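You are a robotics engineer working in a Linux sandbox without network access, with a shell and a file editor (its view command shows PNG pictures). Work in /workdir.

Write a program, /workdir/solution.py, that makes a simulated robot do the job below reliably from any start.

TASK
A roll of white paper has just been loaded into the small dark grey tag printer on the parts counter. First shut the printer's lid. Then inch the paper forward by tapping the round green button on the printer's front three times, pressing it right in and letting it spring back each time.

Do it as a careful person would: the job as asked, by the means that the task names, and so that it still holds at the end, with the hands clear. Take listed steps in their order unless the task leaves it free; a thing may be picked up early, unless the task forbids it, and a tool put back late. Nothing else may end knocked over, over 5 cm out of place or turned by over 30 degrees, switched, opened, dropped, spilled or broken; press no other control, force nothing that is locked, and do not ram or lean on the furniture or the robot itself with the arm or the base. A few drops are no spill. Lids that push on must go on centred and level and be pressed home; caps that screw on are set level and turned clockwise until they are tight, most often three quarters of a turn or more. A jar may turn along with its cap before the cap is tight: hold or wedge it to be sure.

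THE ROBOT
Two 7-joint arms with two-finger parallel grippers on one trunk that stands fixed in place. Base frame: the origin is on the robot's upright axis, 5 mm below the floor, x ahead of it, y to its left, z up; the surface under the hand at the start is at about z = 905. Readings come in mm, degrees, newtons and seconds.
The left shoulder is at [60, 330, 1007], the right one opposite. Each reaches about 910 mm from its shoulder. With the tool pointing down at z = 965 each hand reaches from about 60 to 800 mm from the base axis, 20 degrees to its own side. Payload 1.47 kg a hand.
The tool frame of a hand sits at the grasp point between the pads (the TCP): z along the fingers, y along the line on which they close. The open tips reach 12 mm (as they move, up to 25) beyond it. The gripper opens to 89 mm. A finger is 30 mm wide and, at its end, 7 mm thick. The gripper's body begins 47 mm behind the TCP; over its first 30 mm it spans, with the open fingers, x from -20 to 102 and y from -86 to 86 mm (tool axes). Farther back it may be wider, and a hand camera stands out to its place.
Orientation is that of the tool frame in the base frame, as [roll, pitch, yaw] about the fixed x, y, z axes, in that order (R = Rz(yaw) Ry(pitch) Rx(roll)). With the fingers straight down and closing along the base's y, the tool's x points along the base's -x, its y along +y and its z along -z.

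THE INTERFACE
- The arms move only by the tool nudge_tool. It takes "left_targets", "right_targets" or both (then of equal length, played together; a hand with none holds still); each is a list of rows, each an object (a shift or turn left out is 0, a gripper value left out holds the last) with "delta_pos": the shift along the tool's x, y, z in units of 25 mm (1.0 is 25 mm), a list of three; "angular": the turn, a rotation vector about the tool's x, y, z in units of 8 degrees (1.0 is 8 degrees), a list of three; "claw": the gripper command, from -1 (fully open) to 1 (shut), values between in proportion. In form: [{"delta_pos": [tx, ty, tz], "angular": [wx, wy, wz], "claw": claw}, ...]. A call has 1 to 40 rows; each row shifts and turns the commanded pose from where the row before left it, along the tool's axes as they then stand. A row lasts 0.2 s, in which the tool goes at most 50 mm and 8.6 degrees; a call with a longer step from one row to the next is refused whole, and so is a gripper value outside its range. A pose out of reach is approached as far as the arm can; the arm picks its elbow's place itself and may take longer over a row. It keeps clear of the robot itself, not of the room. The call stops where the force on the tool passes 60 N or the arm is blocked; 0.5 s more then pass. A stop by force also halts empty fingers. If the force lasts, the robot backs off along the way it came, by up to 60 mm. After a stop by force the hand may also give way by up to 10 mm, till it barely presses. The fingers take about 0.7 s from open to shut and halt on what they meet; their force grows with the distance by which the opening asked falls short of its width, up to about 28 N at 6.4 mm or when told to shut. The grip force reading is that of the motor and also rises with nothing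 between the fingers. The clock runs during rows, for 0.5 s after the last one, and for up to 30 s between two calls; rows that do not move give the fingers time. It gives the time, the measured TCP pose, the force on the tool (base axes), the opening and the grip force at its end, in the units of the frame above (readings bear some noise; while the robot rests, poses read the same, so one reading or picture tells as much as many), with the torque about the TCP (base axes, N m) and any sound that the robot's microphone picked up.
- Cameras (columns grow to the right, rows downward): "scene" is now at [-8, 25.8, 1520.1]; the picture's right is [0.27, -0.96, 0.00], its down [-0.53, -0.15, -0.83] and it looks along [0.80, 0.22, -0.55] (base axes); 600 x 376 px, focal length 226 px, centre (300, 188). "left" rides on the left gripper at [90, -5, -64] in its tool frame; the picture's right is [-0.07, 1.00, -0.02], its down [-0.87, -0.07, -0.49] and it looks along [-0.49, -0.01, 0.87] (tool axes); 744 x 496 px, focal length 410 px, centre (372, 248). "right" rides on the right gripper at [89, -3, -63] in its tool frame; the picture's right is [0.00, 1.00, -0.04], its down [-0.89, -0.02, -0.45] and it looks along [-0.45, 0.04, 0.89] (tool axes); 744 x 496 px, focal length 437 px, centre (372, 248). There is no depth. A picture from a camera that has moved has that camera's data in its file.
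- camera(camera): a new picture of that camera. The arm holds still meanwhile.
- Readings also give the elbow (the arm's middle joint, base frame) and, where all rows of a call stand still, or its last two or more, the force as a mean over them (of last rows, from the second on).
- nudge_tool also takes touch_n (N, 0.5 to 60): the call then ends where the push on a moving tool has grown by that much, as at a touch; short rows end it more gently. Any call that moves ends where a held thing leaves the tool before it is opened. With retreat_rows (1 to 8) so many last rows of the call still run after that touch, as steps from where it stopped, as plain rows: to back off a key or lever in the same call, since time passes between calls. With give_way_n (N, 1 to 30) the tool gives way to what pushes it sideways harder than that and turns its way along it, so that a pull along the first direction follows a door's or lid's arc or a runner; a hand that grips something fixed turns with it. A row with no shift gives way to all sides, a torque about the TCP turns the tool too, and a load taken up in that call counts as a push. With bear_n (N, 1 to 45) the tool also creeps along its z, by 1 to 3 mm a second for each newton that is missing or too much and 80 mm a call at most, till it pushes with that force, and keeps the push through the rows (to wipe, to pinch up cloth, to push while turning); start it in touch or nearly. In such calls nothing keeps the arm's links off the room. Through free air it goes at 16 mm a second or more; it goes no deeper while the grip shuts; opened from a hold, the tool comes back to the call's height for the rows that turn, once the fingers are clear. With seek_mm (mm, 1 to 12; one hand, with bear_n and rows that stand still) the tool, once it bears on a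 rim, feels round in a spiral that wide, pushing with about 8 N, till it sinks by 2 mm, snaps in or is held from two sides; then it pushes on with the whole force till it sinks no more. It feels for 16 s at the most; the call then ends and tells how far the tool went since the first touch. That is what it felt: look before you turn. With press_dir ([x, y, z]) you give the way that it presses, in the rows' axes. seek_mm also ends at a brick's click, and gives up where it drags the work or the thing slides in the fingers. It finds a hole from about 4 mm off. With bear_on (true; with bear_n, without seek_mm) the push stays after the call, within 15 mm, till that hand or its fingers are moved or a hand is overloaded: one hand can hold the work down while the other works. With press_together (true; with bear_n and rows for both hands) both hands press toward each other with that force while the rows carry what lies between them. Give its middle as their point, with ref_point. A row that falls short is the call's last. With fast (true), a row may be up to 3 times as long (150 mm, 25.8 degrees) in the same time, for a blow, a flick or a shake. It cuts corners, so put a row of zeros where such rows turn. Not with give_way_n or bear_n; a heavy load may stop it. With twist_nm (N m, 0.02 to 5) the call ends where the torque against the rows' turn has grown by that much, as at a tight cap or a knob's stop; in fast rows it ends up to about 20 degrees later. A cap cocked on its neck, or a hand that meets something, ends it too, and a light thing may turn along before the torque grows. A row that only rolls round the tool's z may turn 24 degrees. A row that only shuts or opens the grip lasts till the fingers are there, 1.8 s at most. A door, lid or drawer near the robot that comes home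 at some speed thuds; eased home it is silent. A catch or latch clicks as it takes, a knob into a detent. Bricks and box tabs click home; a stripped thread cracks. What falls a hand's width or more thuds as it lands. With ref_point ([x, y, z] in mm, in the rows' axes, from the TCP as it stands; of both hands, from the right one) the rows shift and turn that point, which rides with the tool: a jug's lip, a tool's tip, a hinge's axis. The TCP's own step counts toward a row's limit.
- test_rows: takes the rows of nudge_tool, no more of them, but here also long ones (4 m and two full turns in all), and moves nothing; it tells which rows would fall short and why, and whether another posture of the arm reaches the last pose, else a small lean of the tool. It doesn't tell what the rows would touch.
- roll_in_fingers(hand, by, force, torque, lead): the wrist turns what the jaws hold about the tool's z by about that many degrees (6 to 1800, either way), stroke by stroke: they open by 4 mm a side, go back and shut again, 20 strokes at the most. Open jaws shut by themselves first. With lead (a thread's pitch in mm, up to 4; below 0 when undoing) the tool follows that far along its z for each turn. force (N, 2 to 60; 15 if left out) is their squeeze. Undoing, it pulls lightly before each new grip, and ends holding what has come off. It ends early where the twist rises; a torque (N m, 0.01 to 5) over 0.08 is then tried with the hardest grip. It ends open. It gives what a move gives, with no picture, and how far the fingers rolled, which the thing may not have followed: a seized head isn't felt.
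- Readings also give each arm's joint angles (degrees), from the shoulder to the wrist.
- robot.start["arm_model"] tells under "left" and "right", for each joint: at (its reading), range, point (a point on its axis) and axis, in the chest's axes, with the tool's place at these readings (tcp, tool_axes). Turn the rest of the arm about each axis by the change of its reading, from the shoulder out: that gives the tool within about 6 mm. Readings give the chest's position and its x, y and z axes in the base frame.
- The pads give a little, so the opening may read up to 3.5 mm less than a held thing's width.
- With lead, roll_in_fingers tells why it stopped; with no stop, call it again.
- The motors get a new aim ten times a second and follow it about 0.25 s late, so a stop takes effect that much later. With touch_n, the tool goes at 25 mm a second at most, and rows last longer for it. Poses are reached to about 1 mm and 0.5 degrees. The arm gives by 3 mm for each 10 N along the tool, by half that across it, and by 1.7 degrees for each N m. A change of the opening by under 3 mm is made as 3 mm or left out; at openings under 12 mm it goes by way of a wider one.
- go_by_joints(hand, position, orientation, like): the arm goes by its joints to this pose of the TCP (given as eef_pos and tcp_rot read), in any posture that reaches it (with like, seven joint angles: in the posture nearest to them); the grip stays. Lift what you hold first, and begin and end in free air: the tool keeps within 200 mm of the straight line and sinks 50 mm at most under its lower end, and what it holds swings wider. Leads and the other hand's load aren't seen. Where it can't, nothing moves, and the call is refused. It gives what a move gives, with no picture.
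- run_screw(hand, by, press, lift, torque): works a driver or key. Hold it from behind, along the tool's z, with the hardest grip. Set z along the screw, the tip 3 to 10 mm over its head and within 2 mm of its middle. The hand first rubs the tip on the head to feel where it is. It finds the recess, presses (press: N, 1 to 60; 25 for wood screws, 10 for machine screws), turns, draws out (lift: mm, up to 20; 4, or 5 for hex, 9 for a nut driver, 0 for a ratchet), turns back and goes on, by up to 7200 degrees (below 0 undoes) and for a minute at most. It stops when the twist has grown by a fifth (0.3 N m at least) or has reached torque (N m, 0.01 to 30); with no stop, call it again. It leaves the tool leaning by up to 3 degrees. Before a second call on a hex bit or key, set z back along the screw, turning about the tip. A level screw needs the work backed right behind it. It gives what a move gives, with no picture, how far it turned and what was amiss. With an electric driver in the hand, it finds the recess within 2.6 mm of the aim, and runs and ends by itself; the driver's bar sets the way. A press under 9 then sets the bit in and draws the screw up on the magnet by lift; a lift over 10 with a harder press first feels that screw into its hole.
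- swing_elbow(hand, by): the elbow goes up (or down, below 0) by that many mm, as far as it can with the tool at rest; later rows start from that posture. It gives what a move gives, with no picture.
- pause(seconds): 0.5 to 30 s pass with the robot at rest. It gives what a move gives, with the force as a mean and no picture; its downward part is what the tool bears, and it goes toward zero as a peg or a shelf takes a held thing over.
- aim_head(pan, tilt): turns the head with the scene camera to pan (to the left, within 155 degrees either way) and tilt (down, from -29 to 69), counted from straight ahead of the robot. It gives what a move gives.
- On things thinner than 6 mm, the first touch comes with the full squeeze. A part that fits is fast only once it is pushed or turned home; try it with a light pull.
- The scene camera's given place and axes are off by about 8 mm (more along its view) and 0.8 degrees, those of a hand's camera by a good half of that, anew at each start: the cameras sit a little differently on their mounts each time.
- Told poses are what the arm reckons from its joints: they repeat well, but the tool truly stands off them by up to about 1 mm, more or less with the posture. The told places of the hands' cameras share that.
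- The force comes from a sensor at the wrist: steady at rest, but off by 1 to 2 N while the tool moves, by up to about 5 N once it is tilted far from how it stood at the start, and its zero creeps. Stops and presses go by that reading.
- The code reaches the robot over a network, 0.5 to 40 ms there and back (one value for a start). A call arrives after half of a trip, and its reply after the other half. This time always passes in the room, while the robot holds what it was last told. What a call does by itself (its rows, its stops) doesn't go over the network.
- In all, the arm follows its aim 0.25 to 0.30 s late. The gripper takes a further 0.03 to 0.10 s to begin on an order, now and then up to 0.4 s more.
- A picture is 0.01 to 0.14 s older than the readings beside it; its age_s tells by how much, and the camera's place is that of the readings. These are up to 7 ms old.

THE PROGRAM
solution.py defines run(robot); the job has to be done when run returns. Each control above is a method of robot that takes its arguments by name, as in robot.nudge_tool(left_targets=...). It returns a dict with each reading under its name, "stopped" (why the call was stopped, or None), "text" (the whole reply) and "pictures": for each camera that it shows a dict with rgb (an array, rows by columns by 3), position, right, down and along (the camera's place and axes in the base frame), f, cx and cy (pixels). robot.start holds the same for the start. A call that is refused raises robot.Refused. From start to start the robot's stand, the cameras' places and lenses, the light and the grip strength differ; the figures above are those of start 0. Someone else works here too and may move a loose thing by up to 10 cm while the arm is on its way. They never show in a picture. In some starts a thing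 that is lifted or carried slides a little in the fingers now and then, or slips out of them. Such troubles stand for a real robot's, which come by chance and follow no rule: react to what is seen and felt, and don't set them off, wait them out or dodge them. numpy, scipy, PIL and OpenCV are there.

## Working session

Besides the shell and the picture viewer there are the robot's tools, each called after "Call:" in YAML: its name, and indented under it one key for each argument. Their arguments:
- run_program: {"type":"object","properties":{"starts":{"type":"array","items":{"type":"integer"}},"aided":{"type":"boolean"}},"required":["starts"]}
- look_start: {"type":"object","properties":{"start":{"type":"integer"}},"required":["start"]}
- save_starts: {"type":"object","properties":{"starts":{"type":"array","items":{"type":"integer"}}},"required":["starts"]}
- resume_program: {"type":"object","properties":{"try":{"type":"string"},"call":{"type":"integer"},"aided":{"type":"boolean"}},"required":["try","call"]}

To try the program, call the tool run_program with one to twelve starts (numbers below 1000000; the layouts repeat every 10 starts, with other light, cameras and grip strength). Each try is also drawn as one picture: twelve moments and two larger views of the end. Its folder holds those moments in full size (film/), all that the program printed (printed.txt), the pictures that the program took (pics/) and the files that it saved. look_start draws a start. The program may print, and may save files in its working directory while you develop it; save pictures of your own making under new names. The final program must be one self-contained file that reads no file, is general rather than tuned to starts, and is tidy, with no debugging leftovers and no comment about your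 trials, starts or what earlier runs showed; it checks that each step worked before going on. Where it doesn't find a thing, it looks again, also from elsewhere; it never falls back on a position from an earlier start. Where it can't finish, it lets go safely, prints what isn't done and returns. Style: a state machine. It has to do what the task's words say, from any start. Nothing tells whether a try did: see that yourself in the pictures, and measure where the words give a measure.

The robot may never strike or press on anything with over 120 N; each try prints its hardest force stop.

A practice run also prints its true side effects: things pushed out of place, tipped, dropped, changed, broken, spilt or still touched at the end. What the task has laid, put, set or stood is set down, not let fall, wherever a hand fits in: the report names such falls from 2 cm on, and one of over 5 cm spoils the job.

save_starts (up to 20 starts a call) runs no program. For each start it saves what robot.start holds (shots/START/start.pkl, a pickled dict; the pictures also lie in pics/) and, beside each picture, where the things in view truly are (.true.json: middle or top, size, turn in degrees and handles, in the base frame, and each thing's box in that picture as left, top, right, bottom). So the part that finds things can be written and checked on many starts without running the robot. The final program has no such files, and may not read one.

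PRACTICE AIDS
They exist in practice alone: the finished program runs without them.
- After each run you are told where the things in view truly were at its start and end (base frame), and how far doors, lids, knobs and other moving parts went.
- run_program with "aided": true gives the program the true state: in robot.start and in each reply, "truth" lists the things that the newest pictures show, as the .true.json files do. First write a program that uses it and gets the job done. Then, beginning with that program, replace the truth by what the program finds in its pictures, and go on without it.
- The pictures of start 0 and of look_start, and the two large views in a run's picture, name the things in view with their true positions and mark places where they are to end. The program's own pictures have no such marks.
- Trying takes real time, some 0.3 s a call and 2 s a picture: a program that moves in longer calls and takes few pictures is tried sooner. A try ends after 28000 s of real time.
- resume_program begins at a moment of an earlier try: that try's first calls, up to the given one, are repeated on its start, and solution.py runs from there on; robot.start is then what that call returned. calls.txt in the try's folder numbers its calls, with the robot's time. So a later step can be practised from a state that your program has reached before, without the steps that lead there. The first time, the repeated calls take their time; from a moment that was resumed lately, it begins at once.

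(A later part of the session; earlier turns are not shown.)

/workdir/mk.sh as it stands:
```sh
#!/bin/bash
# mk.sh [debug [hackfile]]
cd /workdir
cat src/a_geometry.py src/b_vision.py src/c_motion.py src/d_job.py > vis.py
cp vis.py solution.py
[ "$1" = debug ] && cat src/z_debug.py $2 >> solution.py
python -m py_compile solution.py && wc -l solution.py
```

Call:
run_program:
  starts: [110,111,112,113,114,115,116,117,118,119]

```text
start 110: the program ran to its end; ended at 109 s after 63 calls; force stops 0; side effects: none; picture: runs/030_start110/film.png
truly, at the start (base frame, mm): printer lid middle [771.0, 32.0, 1134.0], turned to 95.0 degrees (shut 0.0, open 95.0); print button middle [530.0, -7.0, 982.0], slid to -0.0 (shut 0.0, open 4.0); delivered oil filter middle [356.0, -141.0, 960.0], turned -90.0 degrees; brake cleaner can cap middle [600.0, -145.0, 1096.0], turned 173.0 degrees; scale pan middle [595.0, -371.0, 962.0], slid to -0.0 (shut 0.0, open 3.0); core scale middle [595.0, -371.0, 930.0], turned -93.0 degrees; brake cleaner can middle [600.0, -145.0, 1003.0], turned 173.0 degrees; delivered brake pads box middle [341.0, 91.0, 945.0], turned -101.0 degrees
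truly, at the end (base frame, mm): printer lid middle [647.0, 39.0, 1023.0], turned to -0.0 degrees (shut 0.0, open 95.0); print button middle [528.0, -6.0, 982.0], slid to -0.0 (shut 0.0, open 4.0); delivered brake pads box middle [341.0, 91.0, 945.0], turned -101.0 degrees; brake cleaner can cap middle [600.0, -145.0, 1096.0], turned 173.0 degrees; delivered oil filter middle [356.0, -141.0, 960.0], turned -90.0 degrees; brake cleaner can middle [600.0, -145.0, 1003.0], turned 173.0 degrees; tag printer middle [590.0, 41.0, 960.0], turned -93.0 degrees; roll of tag paper middle [655.0, 38.0, 953.0], turned -93.0 degrees; tag printer's cord middle [733.0, -57.0, 921.0]
truly, parts that move: printer lid turns from 0 (shut) to 95 (open) degrees: 95 at the start, -0 to 95 on the way, -0 at the end; print button slides from 0 (shut) to 4 (open) mm: -0 at the start, -0 to 4 on the way, -0 at the end; scale pan slides from 0 (shut) to 3 (open) mm: -0 at the start, -0 to -0 on the way, -0 at the end
Done: the lid is shut and the button was tapped 3 times.

start 111: the program ran to its end; ended at 111 s after 66 calls; force stops 0; side effects: none; picture: runs/030_start111/film.png
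truly, at the start (base frame, mm): printer lid middle [779.0, 66.0, 1121.0], turned to 88.5 degrees (shut 0.0, open 95.0); print button middle [554.0, 10.0, 968.0], slid to -0.0 (shut 0.0, open 4.0); delivered oil filter middle [341.0, -100.0, 946.0], turned -45.0 degrees; delivered brake pads box middle [343.0, 75.0, 929.0], turned -87.0 degrees
truly, at the end (base frame, mm): printer lid middle [668.0, 64.0, 1009.0], turned to -0.0 degrees (shut 0.0, open 95.0); print button middle [552.0, 11.0, 968.0], slid to -0.0 (shut 0.0, open 4.0); delivered brake pads box middle [343.0, 75.0, 929.0], turned -87.0 degrees; delivered oil filter middle [341.0, -100.0, 946.0], turned -45.0 degrees; tag printer middle [610.0, 62.0, 946.0], turned -89.0 degrees; roll of tag paper middle [675.0, 64.0, 938.0], turned -89.0 degrees; tag printer's cord middle [760.0, -26.0, 907.0]; scale pan middle [614.0, -310.0, 948.0], slid to -0.0 (shut 0.0, open 3.0)
truly, parts that move: printer lid turns from 0 (shut) to 95 (open) degrees: 88.5 at the start, -0 to 88.5 on the way, -0 at the end; print button slides from 0 (shut) to 4 (open) mm: -0 at the start, -0 to 4 on the way, -0 at the end; scale pan slides from 0 (shut) to 3 (open) mm: -0 at the start, -0 to -0 on the way, -0 at the end
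Done: the lid is shut and the button was tapped 3 times.

start 112: the program ran to its end; ended at 123 s after 72 calls; force stops 0; side effects: none; picture: runs/030_start112/film.png
truly, at the start (base frame, mm): printer lid middle [875.0, 195.0, 1124.0], turned to 95.0 degrees (shut 0.0, open 95.0); print button middle [762.0, -22.0, 972.0], slid to -0.0 (shut 0.0, open 4.0); delivered brake pads box middle [548.0, -98.0, 933.0], turned -63.0 degrees
truly, at the end (base frame, mm): printer lid middle [794.0, 98.0, 1013.0], turned to -0.0 degrees (shut 0.0, open 95.0); print button middle [759.0, -24.0, 972.0], slid to -0.0 (shut 0.0, open 4.0); oil filter middle [727.0, -182.0, 950.0], turned 97.0 degrees; delivered brake pads box middle [548.0, -98.0, 933.0], turned -63.0 degrees; delivered oil filter middle [770.0, -316.0, 950.0], turned -55.0 degrees; tag printer middle [757.0, 53.0, 950.0], turned -39.0 degrees; roll of tag paper middle [799.0, 104.0, 942.0], turned -39.0 degrees; scale pan middle [1033.0, -166.0, 952.0], slid to -0.0 (shut 0.0, open 3.0); tag printer's cord middle [923.0, 111.0, 911.0]
truly, parts that move: printer lid turns from 0 (shut) to 95 (open) degrees: 95 at the start, -0 to 95 on the way, -0 at the end; print button slides from 0 (shut) to 4 (open) mm: -0 at the start, -0 to 4 on the way, -0 at the end; scale pan slides from 0 (shut) to 3 (open) mm: -0 at the start, -0 to -0 on the way, -0 at the end
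Done: the lid is shut and the button was tapped 3 times.

start 113: the program ran to its end; ended at 107 s after 64 calls; force stops 0; side effects: none; picture: runs/030_start113/film.png
truly, at the start (base frame, mm): printer lid middle [827.0, 90.0, 1139.0], turned to 88.9 degrees (shut 0.0, open 95.0); print button middle [605.0, 20.0, 987.0], slid to -0.0 (shut 0.0, open 4.0); delivered oil filter middle [433.0, -134.0, 964.0], turned -51.0 degrees; delivered brake pads box middle [392.0, 48.0, 947.0], turned -72.0 degrees; scale pan middle [679.0, -273.0, 967.0], slid to -0.0 (shut 0.0, open 3.0)
truly, at the end (base frame, mm): printer lid middle [714.0, 81.0, 1027.0], turned to -0.0 degrees (shut 0.0, open 95.0); print button middle [602.0, 21.0, 987.0], slid to -0.0 (shut 0.0, open 4.0); delivered brake pads box middle [392.0, 48.0, 947.0], turned -72.0 degrees; delivered oil filter middle [433.0, -134.0, 964.0], turned -51.0 degrees; tag printer middle [657.0, 76.0, 964.0], turned -85.0 degrees; roll of tag paper middle [722.0, 82.0, 957.0], turned -85.0 degrees; scale pan middle [679.0, -273.0, 967.0], slid to -0.0 (shut 0.0, open 3.0); tag printer's cord middle [813.0, -3.0, 926.0]; core scale middle [679.0, -273.0, 934.0], turned -97.0 degrees
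truly, parts that move: printer lid turns from 0 (shut) to 95 (open) degrees: 88.9 at the start, -0 to 88.9 on the way, -0 at the end; print button slides from 0 (shut) to 4 (open) mm: -0 at the start, -0 to 4 on the way, -0 at the end; scale pan slides from 0 (shut) to 3 (open) mm: -0 at the start, -0 to -0 on the way, -0 at the end
Done: the lid is shut and the button was tapped 3 times.

start 114: the program ran to its end; ended at 112 s after 65 calls; force stops 0; side effects: none; picture: runs/030_start114/film.png
truly, at the start (base frame, mm): printer lid middle [838.0, 95.0, 1130.0], turned to 87.8 degrees (shut 0.0, open 95.0); print button middle [616.0, 33.0, 978.0], slid to -0.0 (shut 0.0, open 4.0); delivered oil filter middle [442.0, -173.0, 955.0], turned -95.0 degrees; penetrant can cap middle [571.0, -98.0, 1091.0], turned 10.0 degrees; penetrant can middle [571.0, -98.0, 998.0], turned 10.0 degrees; delivered brake pads box middle [391.0, 124.0, 939.0], turned -97.0 degrees
truly, at the end (base frame, mm): printer lid middle [728.0, 90.0, 1018.0], turned to -0.0 degrees (shut 0.0, open 95.0); print button middle [614.0, 34.0, 978.0], slid to -0.0 (shut 0.0, open 4.0); penetrant can cap middle [571.0, -98.0, 1091.0], turned 10.0 degrees; penetrant can middle [571.0, -98.0, 998.0], turned 10.0 degrees; delivered brake pads box middle [391.0, 124.0, 939.0], turned -97.0 degrees; delivered oil filter middle [442.0, -173.0, 955.0], turned -95.0 degrees; tag printer middle [671.0, 87.0, 955.0], turned -87.0 degrees; roll of tag paper middle [736.0, 90.0, 948.0], turned -87.0 degrees; tag printer's cord middle [823.0, 3.0, 917.0]
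truly, parts that move: printer lid turns from 0 (shut) to 95 (open) degrees: 87.8 at the start, -0 to 87.8 on the way, -0 at the end; print button slides from 0 (shut) to 4 (open) mm: -0 at the start, -0 to 4 on the way, -0 at the end; scale pan slides from 0 (shut) to 3 (open) mm: -0 at the start, -0 to -0 on the way, -0 at the end
Done: the lid is shut and the button was tapped 3 times.

start 115: the program ran to its end; ended at 108 s after 68 calls; force stops 0; side effects: none; picture: runs/030_start115/film.png
truly, at the start (base frame, mm): printer lid middle [827.0, 52.0, 1125.0], turned to 89.0 degrees (shut 0.0, open 95.0); print button middle [598.0, 6.0, 973.0], slid to -0.0 (shut 0.0, open 4.0); delivered oil filter middle [387.0, -193.0, 950.0], turned -52.0 degrees; delivered brake pads box middle [368.0, 118.0, 935.0], turned -85.0 degrees
truly, at the end (base frame, mm): printer lid middle [715.0, 54.0, 1013.0], turned to -0.0 degrees (shut 0.0, open 95.0); print button middle [597.0, 7.0, 973.0], slid to -0.0 (shut 0.0, open 4.0); delivered brake pads box middle [368.0, 118.0, 935.0], turned -85.0 degrees; delivered oil filter middle [387.0, -193.0, 950.0], turned -52.0 degrees; tag printer middle [658.0, 55.0, 950.0], turned -91.0 degrees; roll of tag paper middle [722.0, 54.0, 943.0], turned -91.0 degrees; scale pan middle [674.0, -273.0, 953.0], slid to -0.0 (shut 0.0, open 3.0); tag printer's cord middle [803.0, -39.0, 912.0]
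truly, parts that move: printer lid turns from 0 (shut) to 95 (open) degrees: 89 at the start, -0 to 89 on the way, -0 at the end; print button slides from 0 (shut) to 4 (open) mm: -0 at the start, -0 to 4 on the way, -0 at the end; scale pan slides from 0 (shut) to 3 (open) mm: -0 at the start, -0 to -0 on the way, -0 at the end
Done: the lid is shut and the button was tapped 3 times.

start 116: the program ran to its end; ended at 110 s after 67 calls; force stops 0; side effects: none; picture: runs/030_start116/film.png
truly, at the start (base frame, mm): printer lid middle [802.0, 198.0, 1121.0], turned to 95.0 degrees (shut 0.0, open 95.0); print button middle [670.0, -8.0, 969.0], slid to -0.0 (shut 0.0, open 4.0); brake cleaner can cap middle [591.0, -161.0, 1082.0], turned 128.0 degrees; delivered brake pads box middle [442.0, -105.0, 930.0], turned -34.0 degrees
truly, at the end (base frame, mm): printer lid middle [716.0, 110.0, 1010.0], turned to -0.0 degrees (shut 0.0, open 95.0); print button middle [671.0, -8.0, 969.0], slid to -0.0 (shut 0.0, open 4.0); brake cleaner can cap middle [591.0, -161.0, 1082.0], turned 128.0 degrees; brake cleaner can middle [591.0, -161.0, 990.0], turned 128.0 degrees; delivered brake pads box middle [442.0, -105.0, 930.0], turned -34.0 degrees; delivered oil filter middle [683.0, -243.0, 947.0], turned -74.0 degrees; tag printer middle [676.0, 69.0, 947.0], turned -44.0 degrees; roll of tag paper middle [721.0, 116.0, 939.0], turned -44.0 degrees; tag printer's cord middle [843.0, 110.0, 908.0]
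truly, parts that move: printer lid turns from 0 (shut) to 95 (open) degrees: 95 at the start, -0 to 95 on the way, -0 at the end; print button slides from 0 (shut) to 4 (open) mm: -0 at the start, -0 to 4 on the way, -0 at the end; scale pan slides from 0 (shut) to 3 (open) mm: -0 at the start, -0 to -0 on the way, -0 at the end
Done: the lid is shut and the button was tapped 3 times.

start 117: the program ran to its end; ended at 103 s after 63 calls; force stops 0; side effects: none; picture: runs/030_start117/film.png
truly, at the start (base frame, mm): printer lid middle [826.0, 46.0, 1123.0], turned to 95.0 degrees (shut 0.0, open 95.0); print button middle [592.0, -25.0, 971.0], slid to -0.0 (shut 0.0, open 4.0); delivered oil filter middle [374.0, -170.0, 948.0], turned -117.0 degrees; delivered brake pads box middle [370.0, 13.0, 931.0], turned -67.0 degrees
truly, at the end (base frame, mm): printer lid middle [702.0, 36.0, 1011.0], turned to -0.0 degrees (shut 0.0, open 95.0); print button middle [590.0, -24.0, 971.0], slid to -0.0 (shut 0.0, open 4.0); delivered brake pads box middle [370.0, 13.0, 931.0], turned -67.0 degrees; delivered oil filter middle [374.0, -170.0, 948.0], turned -117.0 degrees; tag printer middle [644.0, 31.0, 948.0], turned -85.0 degrees; roll of tag paper middle [709.0, 36.0, 941.0], turned -85.0 degrees; tag printer's cord middle [800.0, -48.0, 910.0]
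truly, parts that move: printer lid turns from 0 (shut) to 95 (open) degrees: 95 at the start, -0 to 95 on the way, -0 at the end; print button slides from 0 (shut) to 4 (open) mm: -0 at the start, -0 to 4 on the way, -0 at the end; scale pan slides from 0 (shut) to 3 (open) mm: -0 at the start, -0 to -0 on the way, -0 at the end
Done: the lid is shut and the button was tapped 3 times.

start 118: the program ran to its end; ended at 112 s after 67 calls; force stops 0; side effects: none; picture: runs/030_start118/film.png
truly, at the start (base frame, mm): printer lid middle [810.0, 50.0, 1137.0], turned to 95.0 degrees (shut 0.0, open 95.0); print button middle [566.0, 29.0, 985.0], slid to -0.0 (shut 0.0, open 4.0); delivered oil filter middle [405.0, -75.0, 962.0], turned -98.0 degrees; scale pan middle [618.0, -310.0, 965.0], slid to -0.0 (shut 0.0, open 3.0); core scale middle [618.0, -310.0, 932.0], turned -102.0 degrees; delivered brake pads box middle [371.0, 161.0, 946.0], turned -106.0 degrees
truly, at the end (base frame, mm): printer lid middle [687.0, 65.0, 1025.0], turned to -0.0 degrees (shut 0.0, open 95.0); print button middle [565.0, 29.0, 985.0], slid to -0.0 (shut 0.0, open 4.0); delivered oil filter middle [405.0, -75.0, 962.0], turned -98.0 degrees; delivered brake pads box middle [371.0, 161.0, 946.0], turned -106.0 degrees; tag printer middle [629.0, 72.0, 962.0], turned -97.0 degrees; roll of tag paper middle [694.0, 64.0, 955.0], turned -97.0 degrees; tag printer's cord middle [765.0, -37.0, 924.0]
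truly, parts that move: printer lid turns from 0 (shut) to 95 (open) degrees: 95 at the start, -0 to 95 on the way, -0 at the end; print button slides from 0 (shut) to 4 (open) mm: -0 at the start, -0 to 4 on the way, -0 at the end; scale pan slides from 0 (shut) to 3 (open) mm: -0 at the start, -0 to -0 on the way, -0 at the end
Done: the lid is shut and the button was tapped 3 times.

start 119: the program ran to its end; ended at 108 s after 66 calls; force stops 0; side effects: none; picture: runs/030_start119/film.png
truly, at the start (base frame, mm): printer lid middle [813.0, 27.0, 1133.0], turned to 92.4 degrees (shut 0.0, open 95.0); print button middle [575.0, -7.0, 980.0], slid to -0.0 (shut 0.0, open 4.0); penetrant can cap middle [547.0, -125.0, 1093.0], turned -133.0 degrees; delivered oil filter middle [376.0, -104.0, 958.0], turned -81.0 degrees; delivered brake pads box middle [344.0, 65.0, 941.0], turned -97.0 degrees; penetrant can middle [547.0, -125.0, 1001.0], turned -133.0 degrees
truly, at the end (base frame, mm): printer lid middle [693.0, 36.0, 1021.0], turned to -0.0 degrees (shut 0.0, open 95.0); print button middle [573.0, -6.0, 980.0], slid to -0.0 (shut 0.0, open 4.0); penetrant can cap middle [547.0, -125.0, 1093.0], turned -133.0 degrees; penetrant can middle [547.0, -125.0, 1001.0], turned -133.0 degrees; delivered oil filter middle [376.0, -104.0, 958.0], turned -81.0 degrees; delivered brake pads box middle [344.0, 65.0, 941.0], turned -97.0 degrees; tag printer middle [636.0, 40.0, 958.0], turned -94.0 degrees; roll of tag paper middle [701.0, 35.0, 951.0], turned -94.0 degrees; tag printer's cord middle [777.0, -62.0, 919.0]
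truly, parts that move: printer lid turns from 0 (shut) to 95 (open) degrees: 92.4 at the start, -0 to 92.4 on the way, -0 at the end; print button slides from 0 (shut) to 4 (open) mm: -0 at the start, -0 to 4 on the way, -0 at the end; scale pan slides from 0 (shut) to 3 (open) mm: -0 at the start, -0 to -0 on the way, -0 at the end
Done: the lid is shut and the button was tapped 3 times.
```

View /workdir/runs/030_start119/film.png

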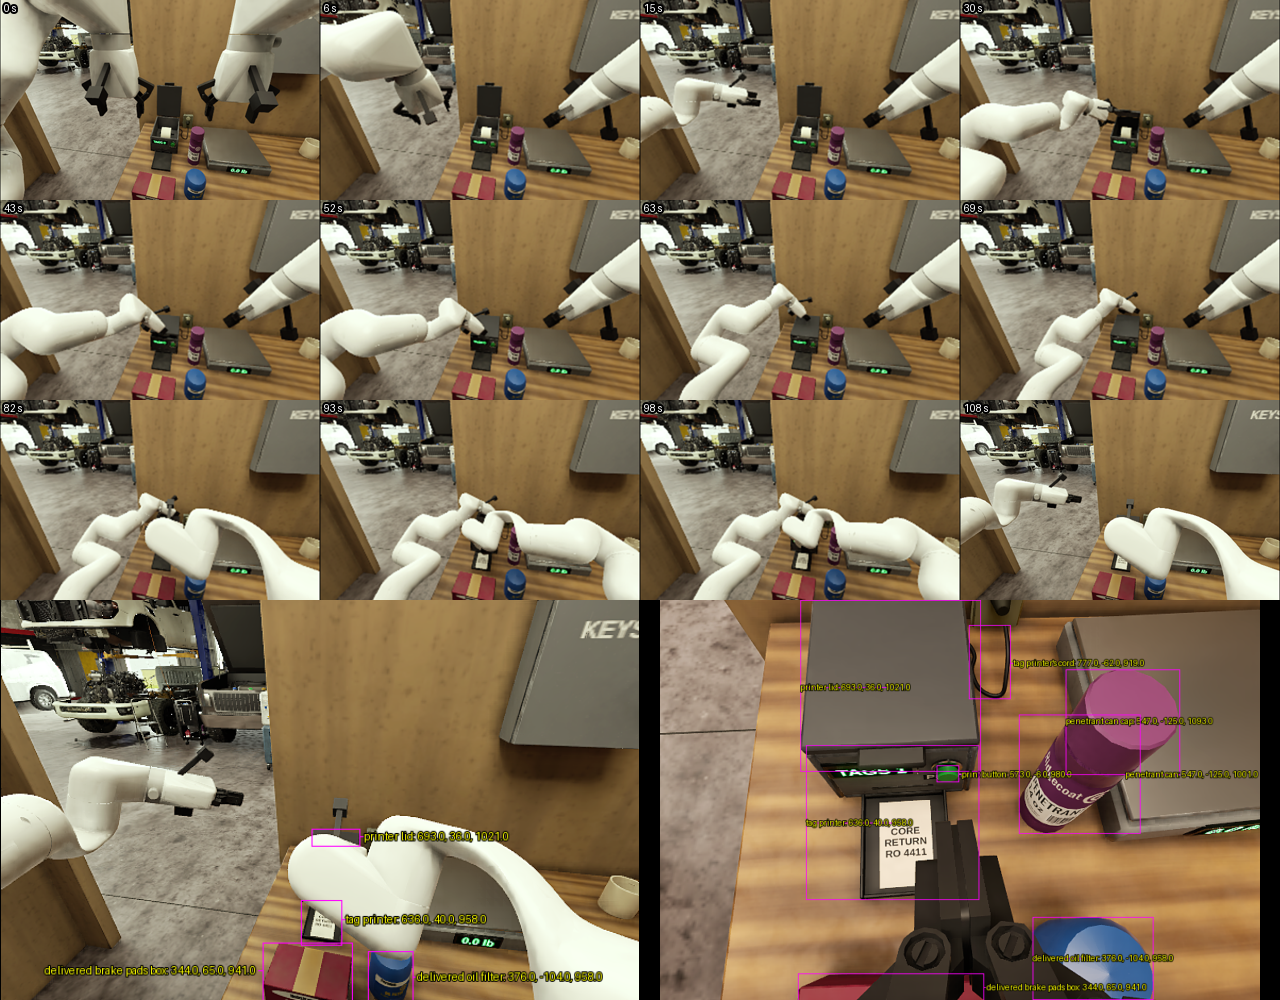

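```bash
cd /workdir && python - <<'E'
s=open('src/a_geometry.py').read().rstrip('\n')+'\n'; open('src/a_geometry.py','w').write(s)
for f in ('b_vision','c_motion','d_job'):
    s=open(f'src/{f}.py').read().strip('\n'); open(f'src/{f}.py','w').write('\n\n'+s+'\n')
s=open('src/a_geometry.py').read()
if not s.startswith('"""'):
    open('src/a_geometry.py','w').write('''"""Shuts the tag printer's lid, then taps its green feed button three times."""\n'''+s)
E
./mk.sh; diff solution.py good_v2.py; tail -22 runs/030_start112/calls.txt | cut -c1-170
```

```text
899 solution.py
1d0
< """Shuts the tag printer's lid, then taps its green feed button three times."""
392a392
> 
51 94.3 s nudge_tool
52 95.1 s nudge_tool
53 95.9 s nudge_tool
54 96.7 s nudge_tool
55 97.4 s nudge_tool
56 98.2 s nudge_tool
57 99.0 s nudge_tool
58 99.9 s nudge_tool
59 100.7 s nudge_tool
60 101.5 s nudge_tool
61 102.2 s nudge_tool
62 104.4 s nudge_tool
63 105.4 s nudge_tool
64 107.2 s nudge_tool
65 107.9 s nudge_tool
66 109.3 s nudge_tool
67 110.4 s nudge_tool
68 112.2 s nudge_tool
69 113.6 s nudge_tool
70 117.3 s nudge_tool
71 118.3 s nudge_tool
72 123.0 s nudge_tool
```

Call:
run_program:
  starts: [5230,7341,18452,29563,40674,51785,62896,73907,85018,96129,307232,418346]

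```text
start 5230: the program ran to its end; ended at 103 s after 63 calls; force stops 0; side effects: none; picture: runs/031_start5230/film.png
truly, at the start (base frame, mm): printer lid middle [771.0, 32.0, 1134.0], turned to 95.0 degrees (shut 0.0, open 95.0); print button middle [530.0, -7.0, 982.0], slid to -0.0 (shut 0.0, open 4.0); brake cleaner can cap middle [600.0, -145.0, 1096.0], turned 173.0 degrees; delivered oil filter middle [356.0, -141.0, 960.0], turned -90.0 degrees; delivered brake pads box middle [341.0, 91.0, 945.0], turned -101.0 degrees
truly, at the end (base frame, mm): printer lid middle [647.0, 39.0, 1023.0], turned to -0.0 degrees (shut 0.0, open 95.0); print button middle [528.0, -6.0, 982.0], slid to -0.0 (shut 0.0, open 4.0); delivered brake pads box middle [341.0, 91.0, 945.0], turned -101.0 degrees; brake cleaner can cap middle [600.0, -145.0, 1096.0], turned 173.0 degrees; delivered oil filter middle [356.0, -141.0, 960.0], turned -90.0 degrees; brake cleaner can middle [600.0, -145.0, 1003.0], turned 173.0 degrees; tag printer middle [590.0, 41.0, 960.0], turned -93.0 degrees; roll of tag paper middle [655.0, 38.0, 953.0], turned -93.0 degrees; tag printer's cord middle [733.0, -58.0, 921.0]
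truly, parts that move: printer lid turns from 0 (shut) to 95 (open) degrees: 95 at the start, -0 to 95 on the way, -0 at the end; print button slides from 0 (shut) to 4 (open) mm: -0 at the start, -0 to 4 on the way, -0 at the end; scale pan slides from 0 (shut) to 3 (open) mm: -0 at the start, -0 to -0 on the way, -0 at the end
Done: the lid is shut and the button was tapped 3 times.

start 7341: the program ran to its end; ended at 114 s after 65 calls; force stops 0; side effects: none; picture: runs/031_start7341/film.png
truly, at the start (base frame, mm): printer lid middle [779.0, 66.0, 1121.0], turned to 88.5 degrees (shut 0.0, open 95.0); print button middle [554.0, 10.0, 968.0], slid to -0.0 (shut 0.0, open 4.0); delivered oil filter middle [341.0, -100.0, 946.0], turned -45.0 degrees; scale pan middle [614.0, -310.0, 948.0], slid to -0.0 (shut 0.0, open 3.0); core scale middle [614.0, -310.0, 916.0], turned -130.0 degrees; delivered brake pads box middle [343.0, 75.0, 929.0], turned -87.0 degrees
truly, at the end (base frame, mm): printer lid middle [667.0, 64.0, 1009.0], turned to -0.0 degrees (shut 0.0, open 95.0); print button middle [552.0, 11.0, 968.0], slid to -0.0 (shut 0.0, open 4.0); delivered brake pads box middle [343.0, 75.0, 929.0], turned -87.0 degrees; delivered oil filter middle [341.0, -100.0, 946.0], turned -45.0 degrees; tag printer middle [610.0, 63.0, 946.0], turned -89.0 degrees; roll of tag paper middle [675.0, 64.0, 938.0], turned -89.0 degrees; tag printer's cord middle [760.0, -25.0, 907.0]; scale pan middle [614.0, -310.0, 948.0], slid to -0.0 (shut 0.0, open 3.0)
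truly, parts that move: printer lid turns from 0 (shut) to 95 (open) degrees: 88.5 at the start, -0 to 88.5 on the way, -0 at the end; print button slides from 0 (shut) to 4 (open) mm: -0 at the start, -0 to 4 on the way, -0 at the end; scale pan slides from 0 (shut) to 3 (open) mm: -0 at the start, -0 to -0 on the way, -0 at the end
Done: the lid is shut and the button was tapped 3 times.

start 18452: the program ran to its end; ended at 115 s after 66 calls; force stops 0; side effects: none; picture: runs/031_start18452/film.png
truly, at the start (base frame, mm): printer lid middle [875.0, 195.0, 1124.0], turned to 95.0 degrees (shut 0.0, open 95.0); print button middle [762.0, -22.0, 972.0], slid to -0.0 (shut 0.0, open 4.0)
truly, at the end (base frame, mm): printer lid middle [796.0, 99.0, 1013.0], turned to -0.0 degrees (shut 0.0, open 95.0); print button middle [761.0, -23.0, 972.0], slid to -0.0 (shut 0.0, open 4.0); oil filter middle [727.0, -183.0, 950.0], turned 97.0 degrees; delivered brake pads box middle [548.0, -98.0, 933.0], turned -63.0 degrees; delivered oil filter middle [770.0, -316.0, 950.0], turned -55.0 degrees; tag printer middle [760.0, 55.0, 950.0], turned -39.0 degrees; roll of tag paper middle [801.0, 105.0, 942.0], turned -39.0 degrees; scale pan middle [1033.0, -166.0, 952.0], slid to -0.0 (shut 0.0, open 3.0); tag printer's cord middle [924.0, 110.0, 911.0]
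truly, parts that move: printer lid turns from 0 (shut) to 95 (open) degrees: 95 at the start, -0 to 95 on the way, -0 at the end; print button slides from 0 (shut) to 4 (open) mm: -0 at the start, -0 to 4 on the way, -0 at the end; scale pan slides from 0 (shut) to 3 (open) mm: -0 at the start, -0 to -0 on the way, -0 at the end
Done: the lid is shut and the button was tapped 3 times.

start 29563: the program ran to its end; ended at 110 s after 63 calls; force stops 0; side effects: none; picture: runs/031_start29563/film.png
truly, at the start (base frame, mm): printer lid middle [827.0, 90.0, 1139.0], turned to 88.9 degrees (shut 0.0, open 95.0); print button middle [605.0, 20.0, 987.0], slid to -0.0 (shut 0.0, open 4.0); delivered oil filter middle [433.0, -134.0, 964.0], turned -51.0 degrees; scale pan middle [679.0, -273.0, 967.0], slid to -0.0 (shut 0.0, open 3.0); delivered brake pads box middle [392.0, 48.0, 947.0], turned -72.0 degrees
truly, at the end (base frame, mm): printer lid middle [715.0, 81.0, 1027.0], turned to -0.0 degrees (shut 0.0, open 95.0); print button middle [603.0, 20.0, 987.0], slid to -0.0 (shut 0.0, open 4.0); delivered brake pads box middle [392.0, 48.0, 947.0], turned -72.0 degrees; delivered oil filter middle [433.0, -134.0, 964.0], turned -51.0 degrees; tag printer middle [658.0, 76.0, 964.0], turned -85.0 degrees; roll of tag paper middle [722.0, 81.0, 957.0], turned -85.0 degrees; scale pan middle [679.0, -273.0, 967.0], slid to -0.0 (shut 0.0, open 3.0); tag printer's cord middle [813.0, -3.0, 926.0]
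truly, parts that move: printer lid turns from 0 (shut) to 95 (open) degrees: 88.9 at the start, -0 to 88.9 on the way, -0 at the end; print button slides from 0 (shut) to 4 (open) mm: -0 at the start, -0 to 4 on the way, -0 at the end; scale pan slides from 0 (shut) to 3 (open) mm: -0 at the start, -0 to -0 on the way, -0 at the end
Done: the lid is shut and the button was tapped 3 times.

start 40674: the program ran to its end; ended at 111 s after 66 calls; force stops 0; side effects: none; picture: runs/031_start40674/film.png
truly, at the start (base frame, mm): printer lid middle [838.0, 95.0, 1130.0], turned to 87.8 degrees (shut 0.0, open 95.0); print button middle [616.0, 33.0, 978.0], slid to -0.0 (shut 0.0, open 4.0); delivered oil filter middle [442.0, -173.0, 955.0], turned -95.0 degrees; penetrant can cap middle [571.0, -98.0, 1091.0], turned 10.0 degrees; penetrant can middle [571.0, -98.0, 998.0], turned 10.0 degrees; delivered brake pads box middle [391.0, 124.0, 939.0], turned -97.0 degrees
truly, at the end (base frame, mm): printer lid middle [729.0, 90.0, 1018.0], turned to -0.0 degrees (shut 0.0, open 95.0); print button middle [614.0, 34.0, 978.0], slid to -0.0 (shut 0.0, open 4.0); penetrant can cap middle [571.0, -98.0, 1091.0], turned 10.0 degrees; penetrant can middle [571.0, -98.0, 998.0], turned 10.0 degrees; delivered brake pads box middle [391.0, 124.0, 939.0], turned -97.0 degrees; delivered oil filter middle [442.0, -173.0, 955.0], turned -95.0 degrees; tag printer middle [671.0, 87.0, 955.0], turned -87.0 degrees; roll of tag paper middle [736.0, 90.0, 948.0], turned -87.0 degrees; tag printer's cord middle [823.0, 2.0, 917.0]
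truly, parts that move: printer lid turns from 0 (shut) to 95 (open) degrees: 87.8 at the start, -0 to 87.8 on the way, -0 at the end; print button slides from 0 (shut) to 4 (open) mm: -0 at the start, -0 to 4 on the way, -0 at the end; scale pan slides from 0 (shut) to 3 (open) mm: -0 at the start, -0 to -0 on the way, -0 at the end
Done: the lid is shut and the button was tapped 3 times.

start 51785: the program ran to its end; ended at 109 s after 65 calls; force stops 0; side effects: none; picture: runs/031_start51785/film.png
truly, at the start (base frame, mm): printer lid middle [827.0, 51.0, 1125.0], turned to 89.0 degrees (shut 0.0, open 95.0); print button middle [598.0, 6.0, 973.0], slid to -0.0 (shut 0.0, open 4.0); delivered oil filter middle [387.0, -193.0, 950.0], turned -52.0 degrees; delivered brake pads box middle [368.0, 118.0, 935.0], turned -85.0 degrees
truly, at the end (base frame, mm): printer lid middle [714.0, 54.0, 1013.0], turned to -0.0 degrees (shut 0.0, open 95.0); print button middle [596.0, 7.0, 973.0], slid to -0.0 (shut 0.0, open 4.0); delivered brake pads box middle [368.0, 118.0, 935.0], turned -85.0 degrees; delivered oil filter middle [387.0, -193.0, 950.0], turned -52.0 degrees; tag printer middle [657.0, 56.0, 950.0], turned -91.0 degrees; roll of tag paper middle [722.0, 54.0, 943.0], turned -91.0 degrees; scale pan middle [674.0, -273.0, 953.0], slid to -0.0 (shut 0.0, open 3.0); tag printer's cord middle [802.0, -39.0, 912.0]
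truly, parts that move: printer lid turns from 0 (shut) to 95 (open) degrees: 89 at the start, -0 to 89 on the way, -0 at the end; print button slides from 0 (shut) to 4 (open) mm: -0 at the start, -0 to 4 on the way, -0 at the end; scale pan slides from 0 (shut) to 3 (open) mm: -0 at the start, -0 to -0 on the way, -0 at the end
Done: the lid is shut and the button was tapped 3 times.

start 62896: the program ran to its end; ended at 113 s after 65 calls; force stops 0; side effects: none; picture: runs/031_start62896/film.png
truly, at the start (base frame, mm): printer lid middle [802.0, 198.0, 1121.0], turned to 95.0 degrees (shut 0.0, open 95.0); print button middle [670.0, -8.0, 969.0], slid to -0.0 (shut 0.0, open 4.0); brake cleaner can cap middle [591.0, -161.0, 1082.0], turned 128.0 degrees; delivered brake pads box middle [442.0, -105.0, 930.0], turned -34.0 degrees
truly, at the end (base frame, mm): printer lid middle [715.0, 110.0, 1010.0], turned to -0.0 degrees (shut 0.0, open 95.0); print button middle [669.0, -9.0, 969.0], slid to -0.0 (shut 0.0, open 4.0); brake cleaner can cap middle [591.0, -161.0, 1082.0], turned 128.0 degrees; brake cleaner can middle [591.0, -161.0, 990.0], turned 128.0 degrees; delivered brake pads box middle [442.0, -105.0, 930.0], turned -34.0 degrees; delivered oil filter middle [683.0, -243.0, 947.0], turned -74.0 degrees; tag printer middle [675.0, 69.0, 947.0], turned -45.0 degrees; roll of tag paper middle [720.0, 115.0, 939.0], turned -45.0 degrees; tag printer's cord middle [843.0, 109.0, 908.0]
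truly, parts that move: printer lid turns from 0 (shut) to 95 (open) degrees: 95 at the start, -0 to 95 on the way, -0 at the end; print button slides from 0 (shut) to 4 (open) mm: -0 at the start, -0 to 4 on the way, -0 at the end; scale pan slides from 0 (shut) to 3 (open) mm: -0 at the start, -0 to -0 on the way, -0 at the end
Done: the lid is shut and the button was tapped 3 times.

start 73907: the program ran to its end; ended at 110 s after 65 calls; force stops 0; side effects: none; picture: runs/031_start73907/film.png
truly, at the start (base frame, mm): printer lid middle [826.0, 46.0, 1123.0], turned to 95.0 degrees (shut 0.0, open 95.0); print button middle [592.0, -25.0, 971.0], slid to -0.0 (shut 0.0, open 4.0); delivered oil filter middle [374.0, -170.0, 948.0], turned -117.0 degrees; delivered brake pads box middle [370.0, 13.0, 931.0], turned -67.0 degrees
truly, at the end (base frame, mm): printer lid middle [703.0, 35.0, 1011.0], turned to -0.0 degrees (shut 0.0, open 95.0); print button middle [590.0, -25.0, 971.0], slid to -0.0 (shut 0.0, open 4.0); delivered brake pads box middle [370.0, 13.0, 931.0], turned -67.0 degrees; delivered oil filter middle [374.0, -170.0, 948.0], turned -117.0 degrees; tag printer middle [645.0, 30.0, 948.0], turned -85.0 degrees; roll of tag paper middle [710.0, 36.0, 941.0], turned -85.0 degrees; tag printer's cord middle [800.0, -48.0, 910.0]
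truly, parts that move: printer lid turns from 0 (shut) to 95 (open) degrees: 95 at the start, -0 to 95 on the way, -0 at the end; print button slides from 0 (shut) to 4 (open) mm: -0 at the start, -0 to 4 on the way, -0 at the end; scale pan slides from 0 (shut) to 3 (open) mm: -0 at the start, -0 to -0 on the way, -0 at the end
Done: the lid is shut and the button was tapped 3 times.

start 85018: the program ran to its end; ended at 111 s after 69 calls; force stops 0; side effects: none; picture: runs/031_start85018/film.png
truly, at the start (base frame, mm): printer lid middle [810.0, 50.0, 1137.0], turned to 95.0 degrees (shut 0.0, open 95.0); print button middle [566.0, 29.0, 985.0], slid to -0.0 (shut 0.0, open 4.0); delivered oil filter middle [405.0, -75.0, 962.0], turned -98.0 degrees; scale pan middle [618.0, -310.0, 965.0], slid to -0.0 (shut 0.0, open 3.0); core scale middle [618.0, -310.0, 932.0], turned -102.0 degrees; delivered brake pads box middle [371.0, 161.0, 946.0], turned -106.0 degrees
truly, at the end (base frame, mm): printer lid middle [686.0, 65.0, 1025.0], turned to -0.0 degrees (shut 0.0, open 95.0); print button middle [564.0, 30.0, 985.0], slid to -0.0 (shut 0.0, open 4.0); delivered oil filter middle [405.0, -75.0, 962.0], turned -98.0 degrees; delivered brake pads box middle [371.0, 161.0, 946.0], turned -106.0 degrees; tag printer middle [629.0, 72.0, 962.0], turned -97.0 degrees; roll of tag paper middle [693.0, 64.0, 955.0], turned -97.0 degrees; tag printer's cord middle [765.0, -37.0, 924.0]
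truly, parts that move: printer lid turns from 0 (shut) to 95 (open) degrees: 95 at the start, -0 to 95 on the way, -0 at the end; print button slides from 0 (shut) to 4 (open) mm: -0 at the start, -0 to 4 on the way, -0 at the end; scale pan slides from 0 (shut) to 3 (open) mm: -0 at the start, -0 to -0 on the way, -0 at the end
Done: the lid is shut and the button was tapped 3 times.

start 96129: the program ran to its end; ended at 112 s after 65 calls; force stops 0; side effects: none; picture: runs/031_start96129/film.png
truly, at the start (base frame, mm): printer lid middle [813.0, 27.0, 1133.0], turned to 92.4 degrees (shut 0.0, open 95.0); print button middle [575.0, -7.0, 980.0], slid to -0.0 (shut 0.0, open 4.0); penetrant can cap middle [547.0, -125.0, 1093.0], turned -133.0 degrees; delivered oil filter middle [376.0, -103.0, 958.0], turned -81.0 degrees; penetrant can middle [547.0, -125.0, 1001.0], turned -133.0 degrees; scale pan middle [637.0, -341.0, 960.0], slid to -0.0 (shut 0.0, open 3.0); delivered brake pads box middle [344.0, 65.0, 941.0], turned -97.0 degrees; core scale middle [637.0, -341.0, 928.0], turned -92.0 degrees
truly, at the end (base frame, mm): printer lid middle [694.0, 36.0, 1021.0], turned to -0.0 degrees (shut 0.0, open 95.0); print button middle [573.0, -6.0, 980.0], slid to -0.0 (shut 0.0, open 4.0); penetrant can cap middle [547.0, -125.0, 1093.0], turned -133.0 degrees; penetrant can middle [547.0, -125.0, 1001.0], turned -133.0 degrees; delivered oil filter middle [376.0, -103.0, 958.0], turned -81.0 degrees; delivered brake pads box middle [344.0, 65.0, 941.0], turned -97.0 degrees; tag printer middle [636.0, 40.0, 958.0], turned -94.0 degrees; roll of tag paper middle [701.0, 35.0, 951.0], turned -94.0 degrees; tag printer's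 cord middle [777.0, -62.0, 919.0]
truly, parts that move: printer lid turns from 0 (shut) to 95 (open) degrees: 92.4 at the start, -0 to 92.4 on the way, -0 at the end; print button slides from 0 (shut) to 4 (open) mm: -0 at the start, -0 to 4 on the way, -0 at the end; scale pan slides from 0 (shut) to 3 (open) mm: -0 at the start, -0 to -0 on the way, -0 at the end
Done: the lid is shut and the button was tapped 3 times.

start 307232: the program ran to its end; ended at 107 s after 63 calls; force stops 0; side effects: none; picture: runs/031_start307232/film.png
truly, at the start (base frame, mm): printer lid middle [875.0, 195.0, 1124.0], turned to 95.0 degrees (shut 0.0, open 95.0); print button middle [762.0, -22.0, 972.0], slid to -0.0 (shut 0.0, open 4.0)
truly, at the end (base frame, mm): printer lid middle [796.0, 99.0, 1013.0], turned to -0.0 degrees (shut 0.0, open 95.0); print button middle [761.0, -23.0, 972.0], slid to -0.0 (shut 0.0, open 4.0); oil filter middle [727.0, -182.0, 950.0], turned 97.0 degrees; delivered brake pads box middle [548.0, -98.0, 933.0], turned -63.0 degrees; delivered oil filter middle [770.0, -316.0, 950.0], turned -55.0 degrees; tag printer middle [759.0, 55.0, 950.0], turned -39.0 degrees; roll of tag paper middle [801.0, 105.0, 942.0], turned -39.0 degrees; scale pan middle [1033.0, -166.0, 952.0], slid to -0.0 (shut 0.0, open 3.0); tag printer's cord middle [924.0, 111.0, 911.0]
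truly, parts that move: printer lid turns from 0 (shut) to 95 (open) degrees: 95 at the start, -0 to 95 on the way, -0 at the end; print button slides from 0 (shut) to 4 (open) mm: -0 at the start, -0 to 4 on the way, -0 at the end; scale pan slides from 0 (shut) to 3 (open) mm: -0 at the start, -0 to -0 on the way, -0 at the end
Done: the lid is shut and the button was tapped 3 times.

start 418346: the program ran to its end; ended at 103 s after 63 calls; force stops 0; side effects: none; picture: runs/031_start418346/film.png
truly, at the start (base frame, mm): printer lid middle [802.0, 198.0, 1121.0], turned to 95.0 degrees (shut 0.0, open 95.0); print button middle [670.0, -8.0, 969.0], slid to -0.0 (shut 0.0, open 4.0); brake cleaner can cap middle [591.0, -161.0, 1082.0], turned 128.0 degrees; delivered brake pads box middle [442.0, -105.0, 930.0], turned -34.0 degrees
truly, at the end (base frame, mm): printer lid middle [715.0, 110.0, 1010.0], turned to -0.0 degrees (shut 0.0, open 95.0); print button middle [669.0, -9.0, 969.0], slid to -0.0 (shut 0.0, open 4.0); brake cleaner can cap middle [591.0, -161.0, 1082.0], turned 128.0 degrees; brake cleaner can middle [591.0, -161.0, 990.0], turned 128.0 degrees; delivered brake pads box middle [442.0, -105.0, 930.0], turned -34.0 degrees; delivered oil filter middle [683.0, -243.0, 947.0], turned -74.0 degrees; tag printer middle [675.0, 69.0, 947.0], turned -45.0 degrees; roll of tag paper middle [720.0, 115.0, 940.0], turned -45.0 degrees; tag printer's cord middle [843.0, 109.0, 908.0]
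truly, parts that move: printer lid turns from 0 (shut) to 95 (open) degrees: 95 at the start, -0 to 95 on the way, -0 at the end; print button slides from 0 (shut) to 4 (open) mm: -0 at the start, -0 to 4 on the way, -0 at the end; scale pan slides from 0 (shut) to 3 (open) mm: -0 at the start, -0 to -0 on the way, -0 at the end
Done: the lid is shut and the button was tapped 3 times.
```

```bash
cd /workdir && cmp solution.py vis.py && grep -nE "truth|pickle|open\(|HACK|LOG" solution.py; python - <<'E'
from PIL import Image
import glob
fs=sorted(glob.glob('runs/031_*/film.png'))
W=Image.new('RGB',(1280,600))
for i,f in enumerate(fs): W.paste(Image.open(f).crop((640,600,1280,1000)).resize((320,200)),(320*(i%4),200*(i//4)))
W.save('/tmp/ends.png')
E
```

```text
(no output)
```

View /tmp/ends.png

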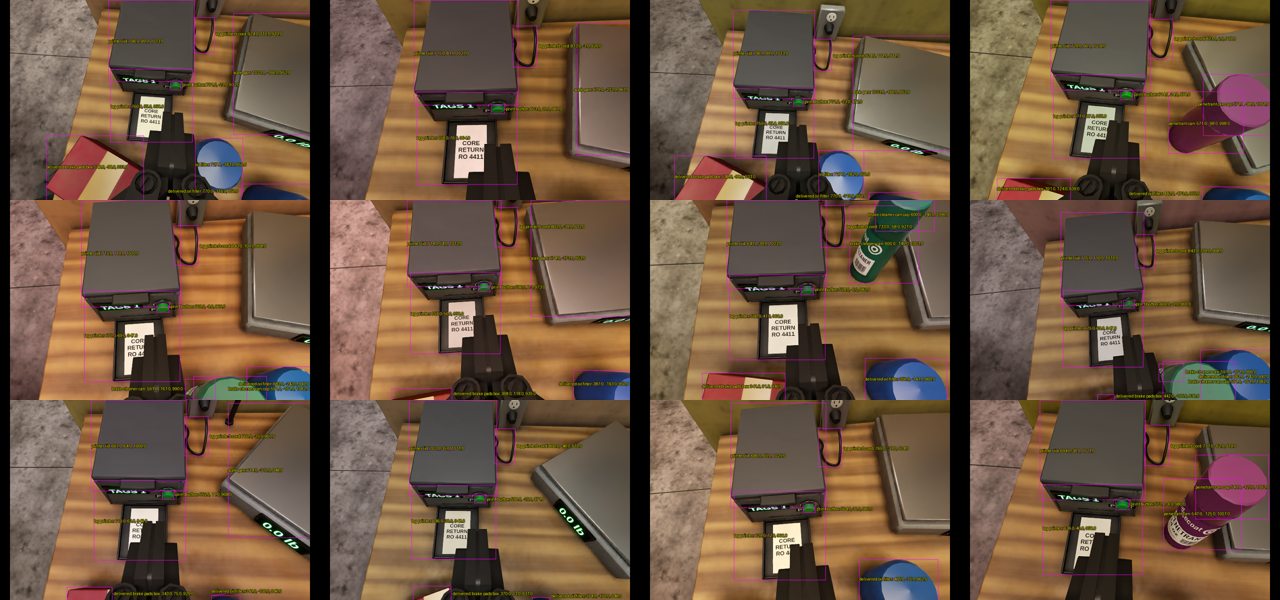

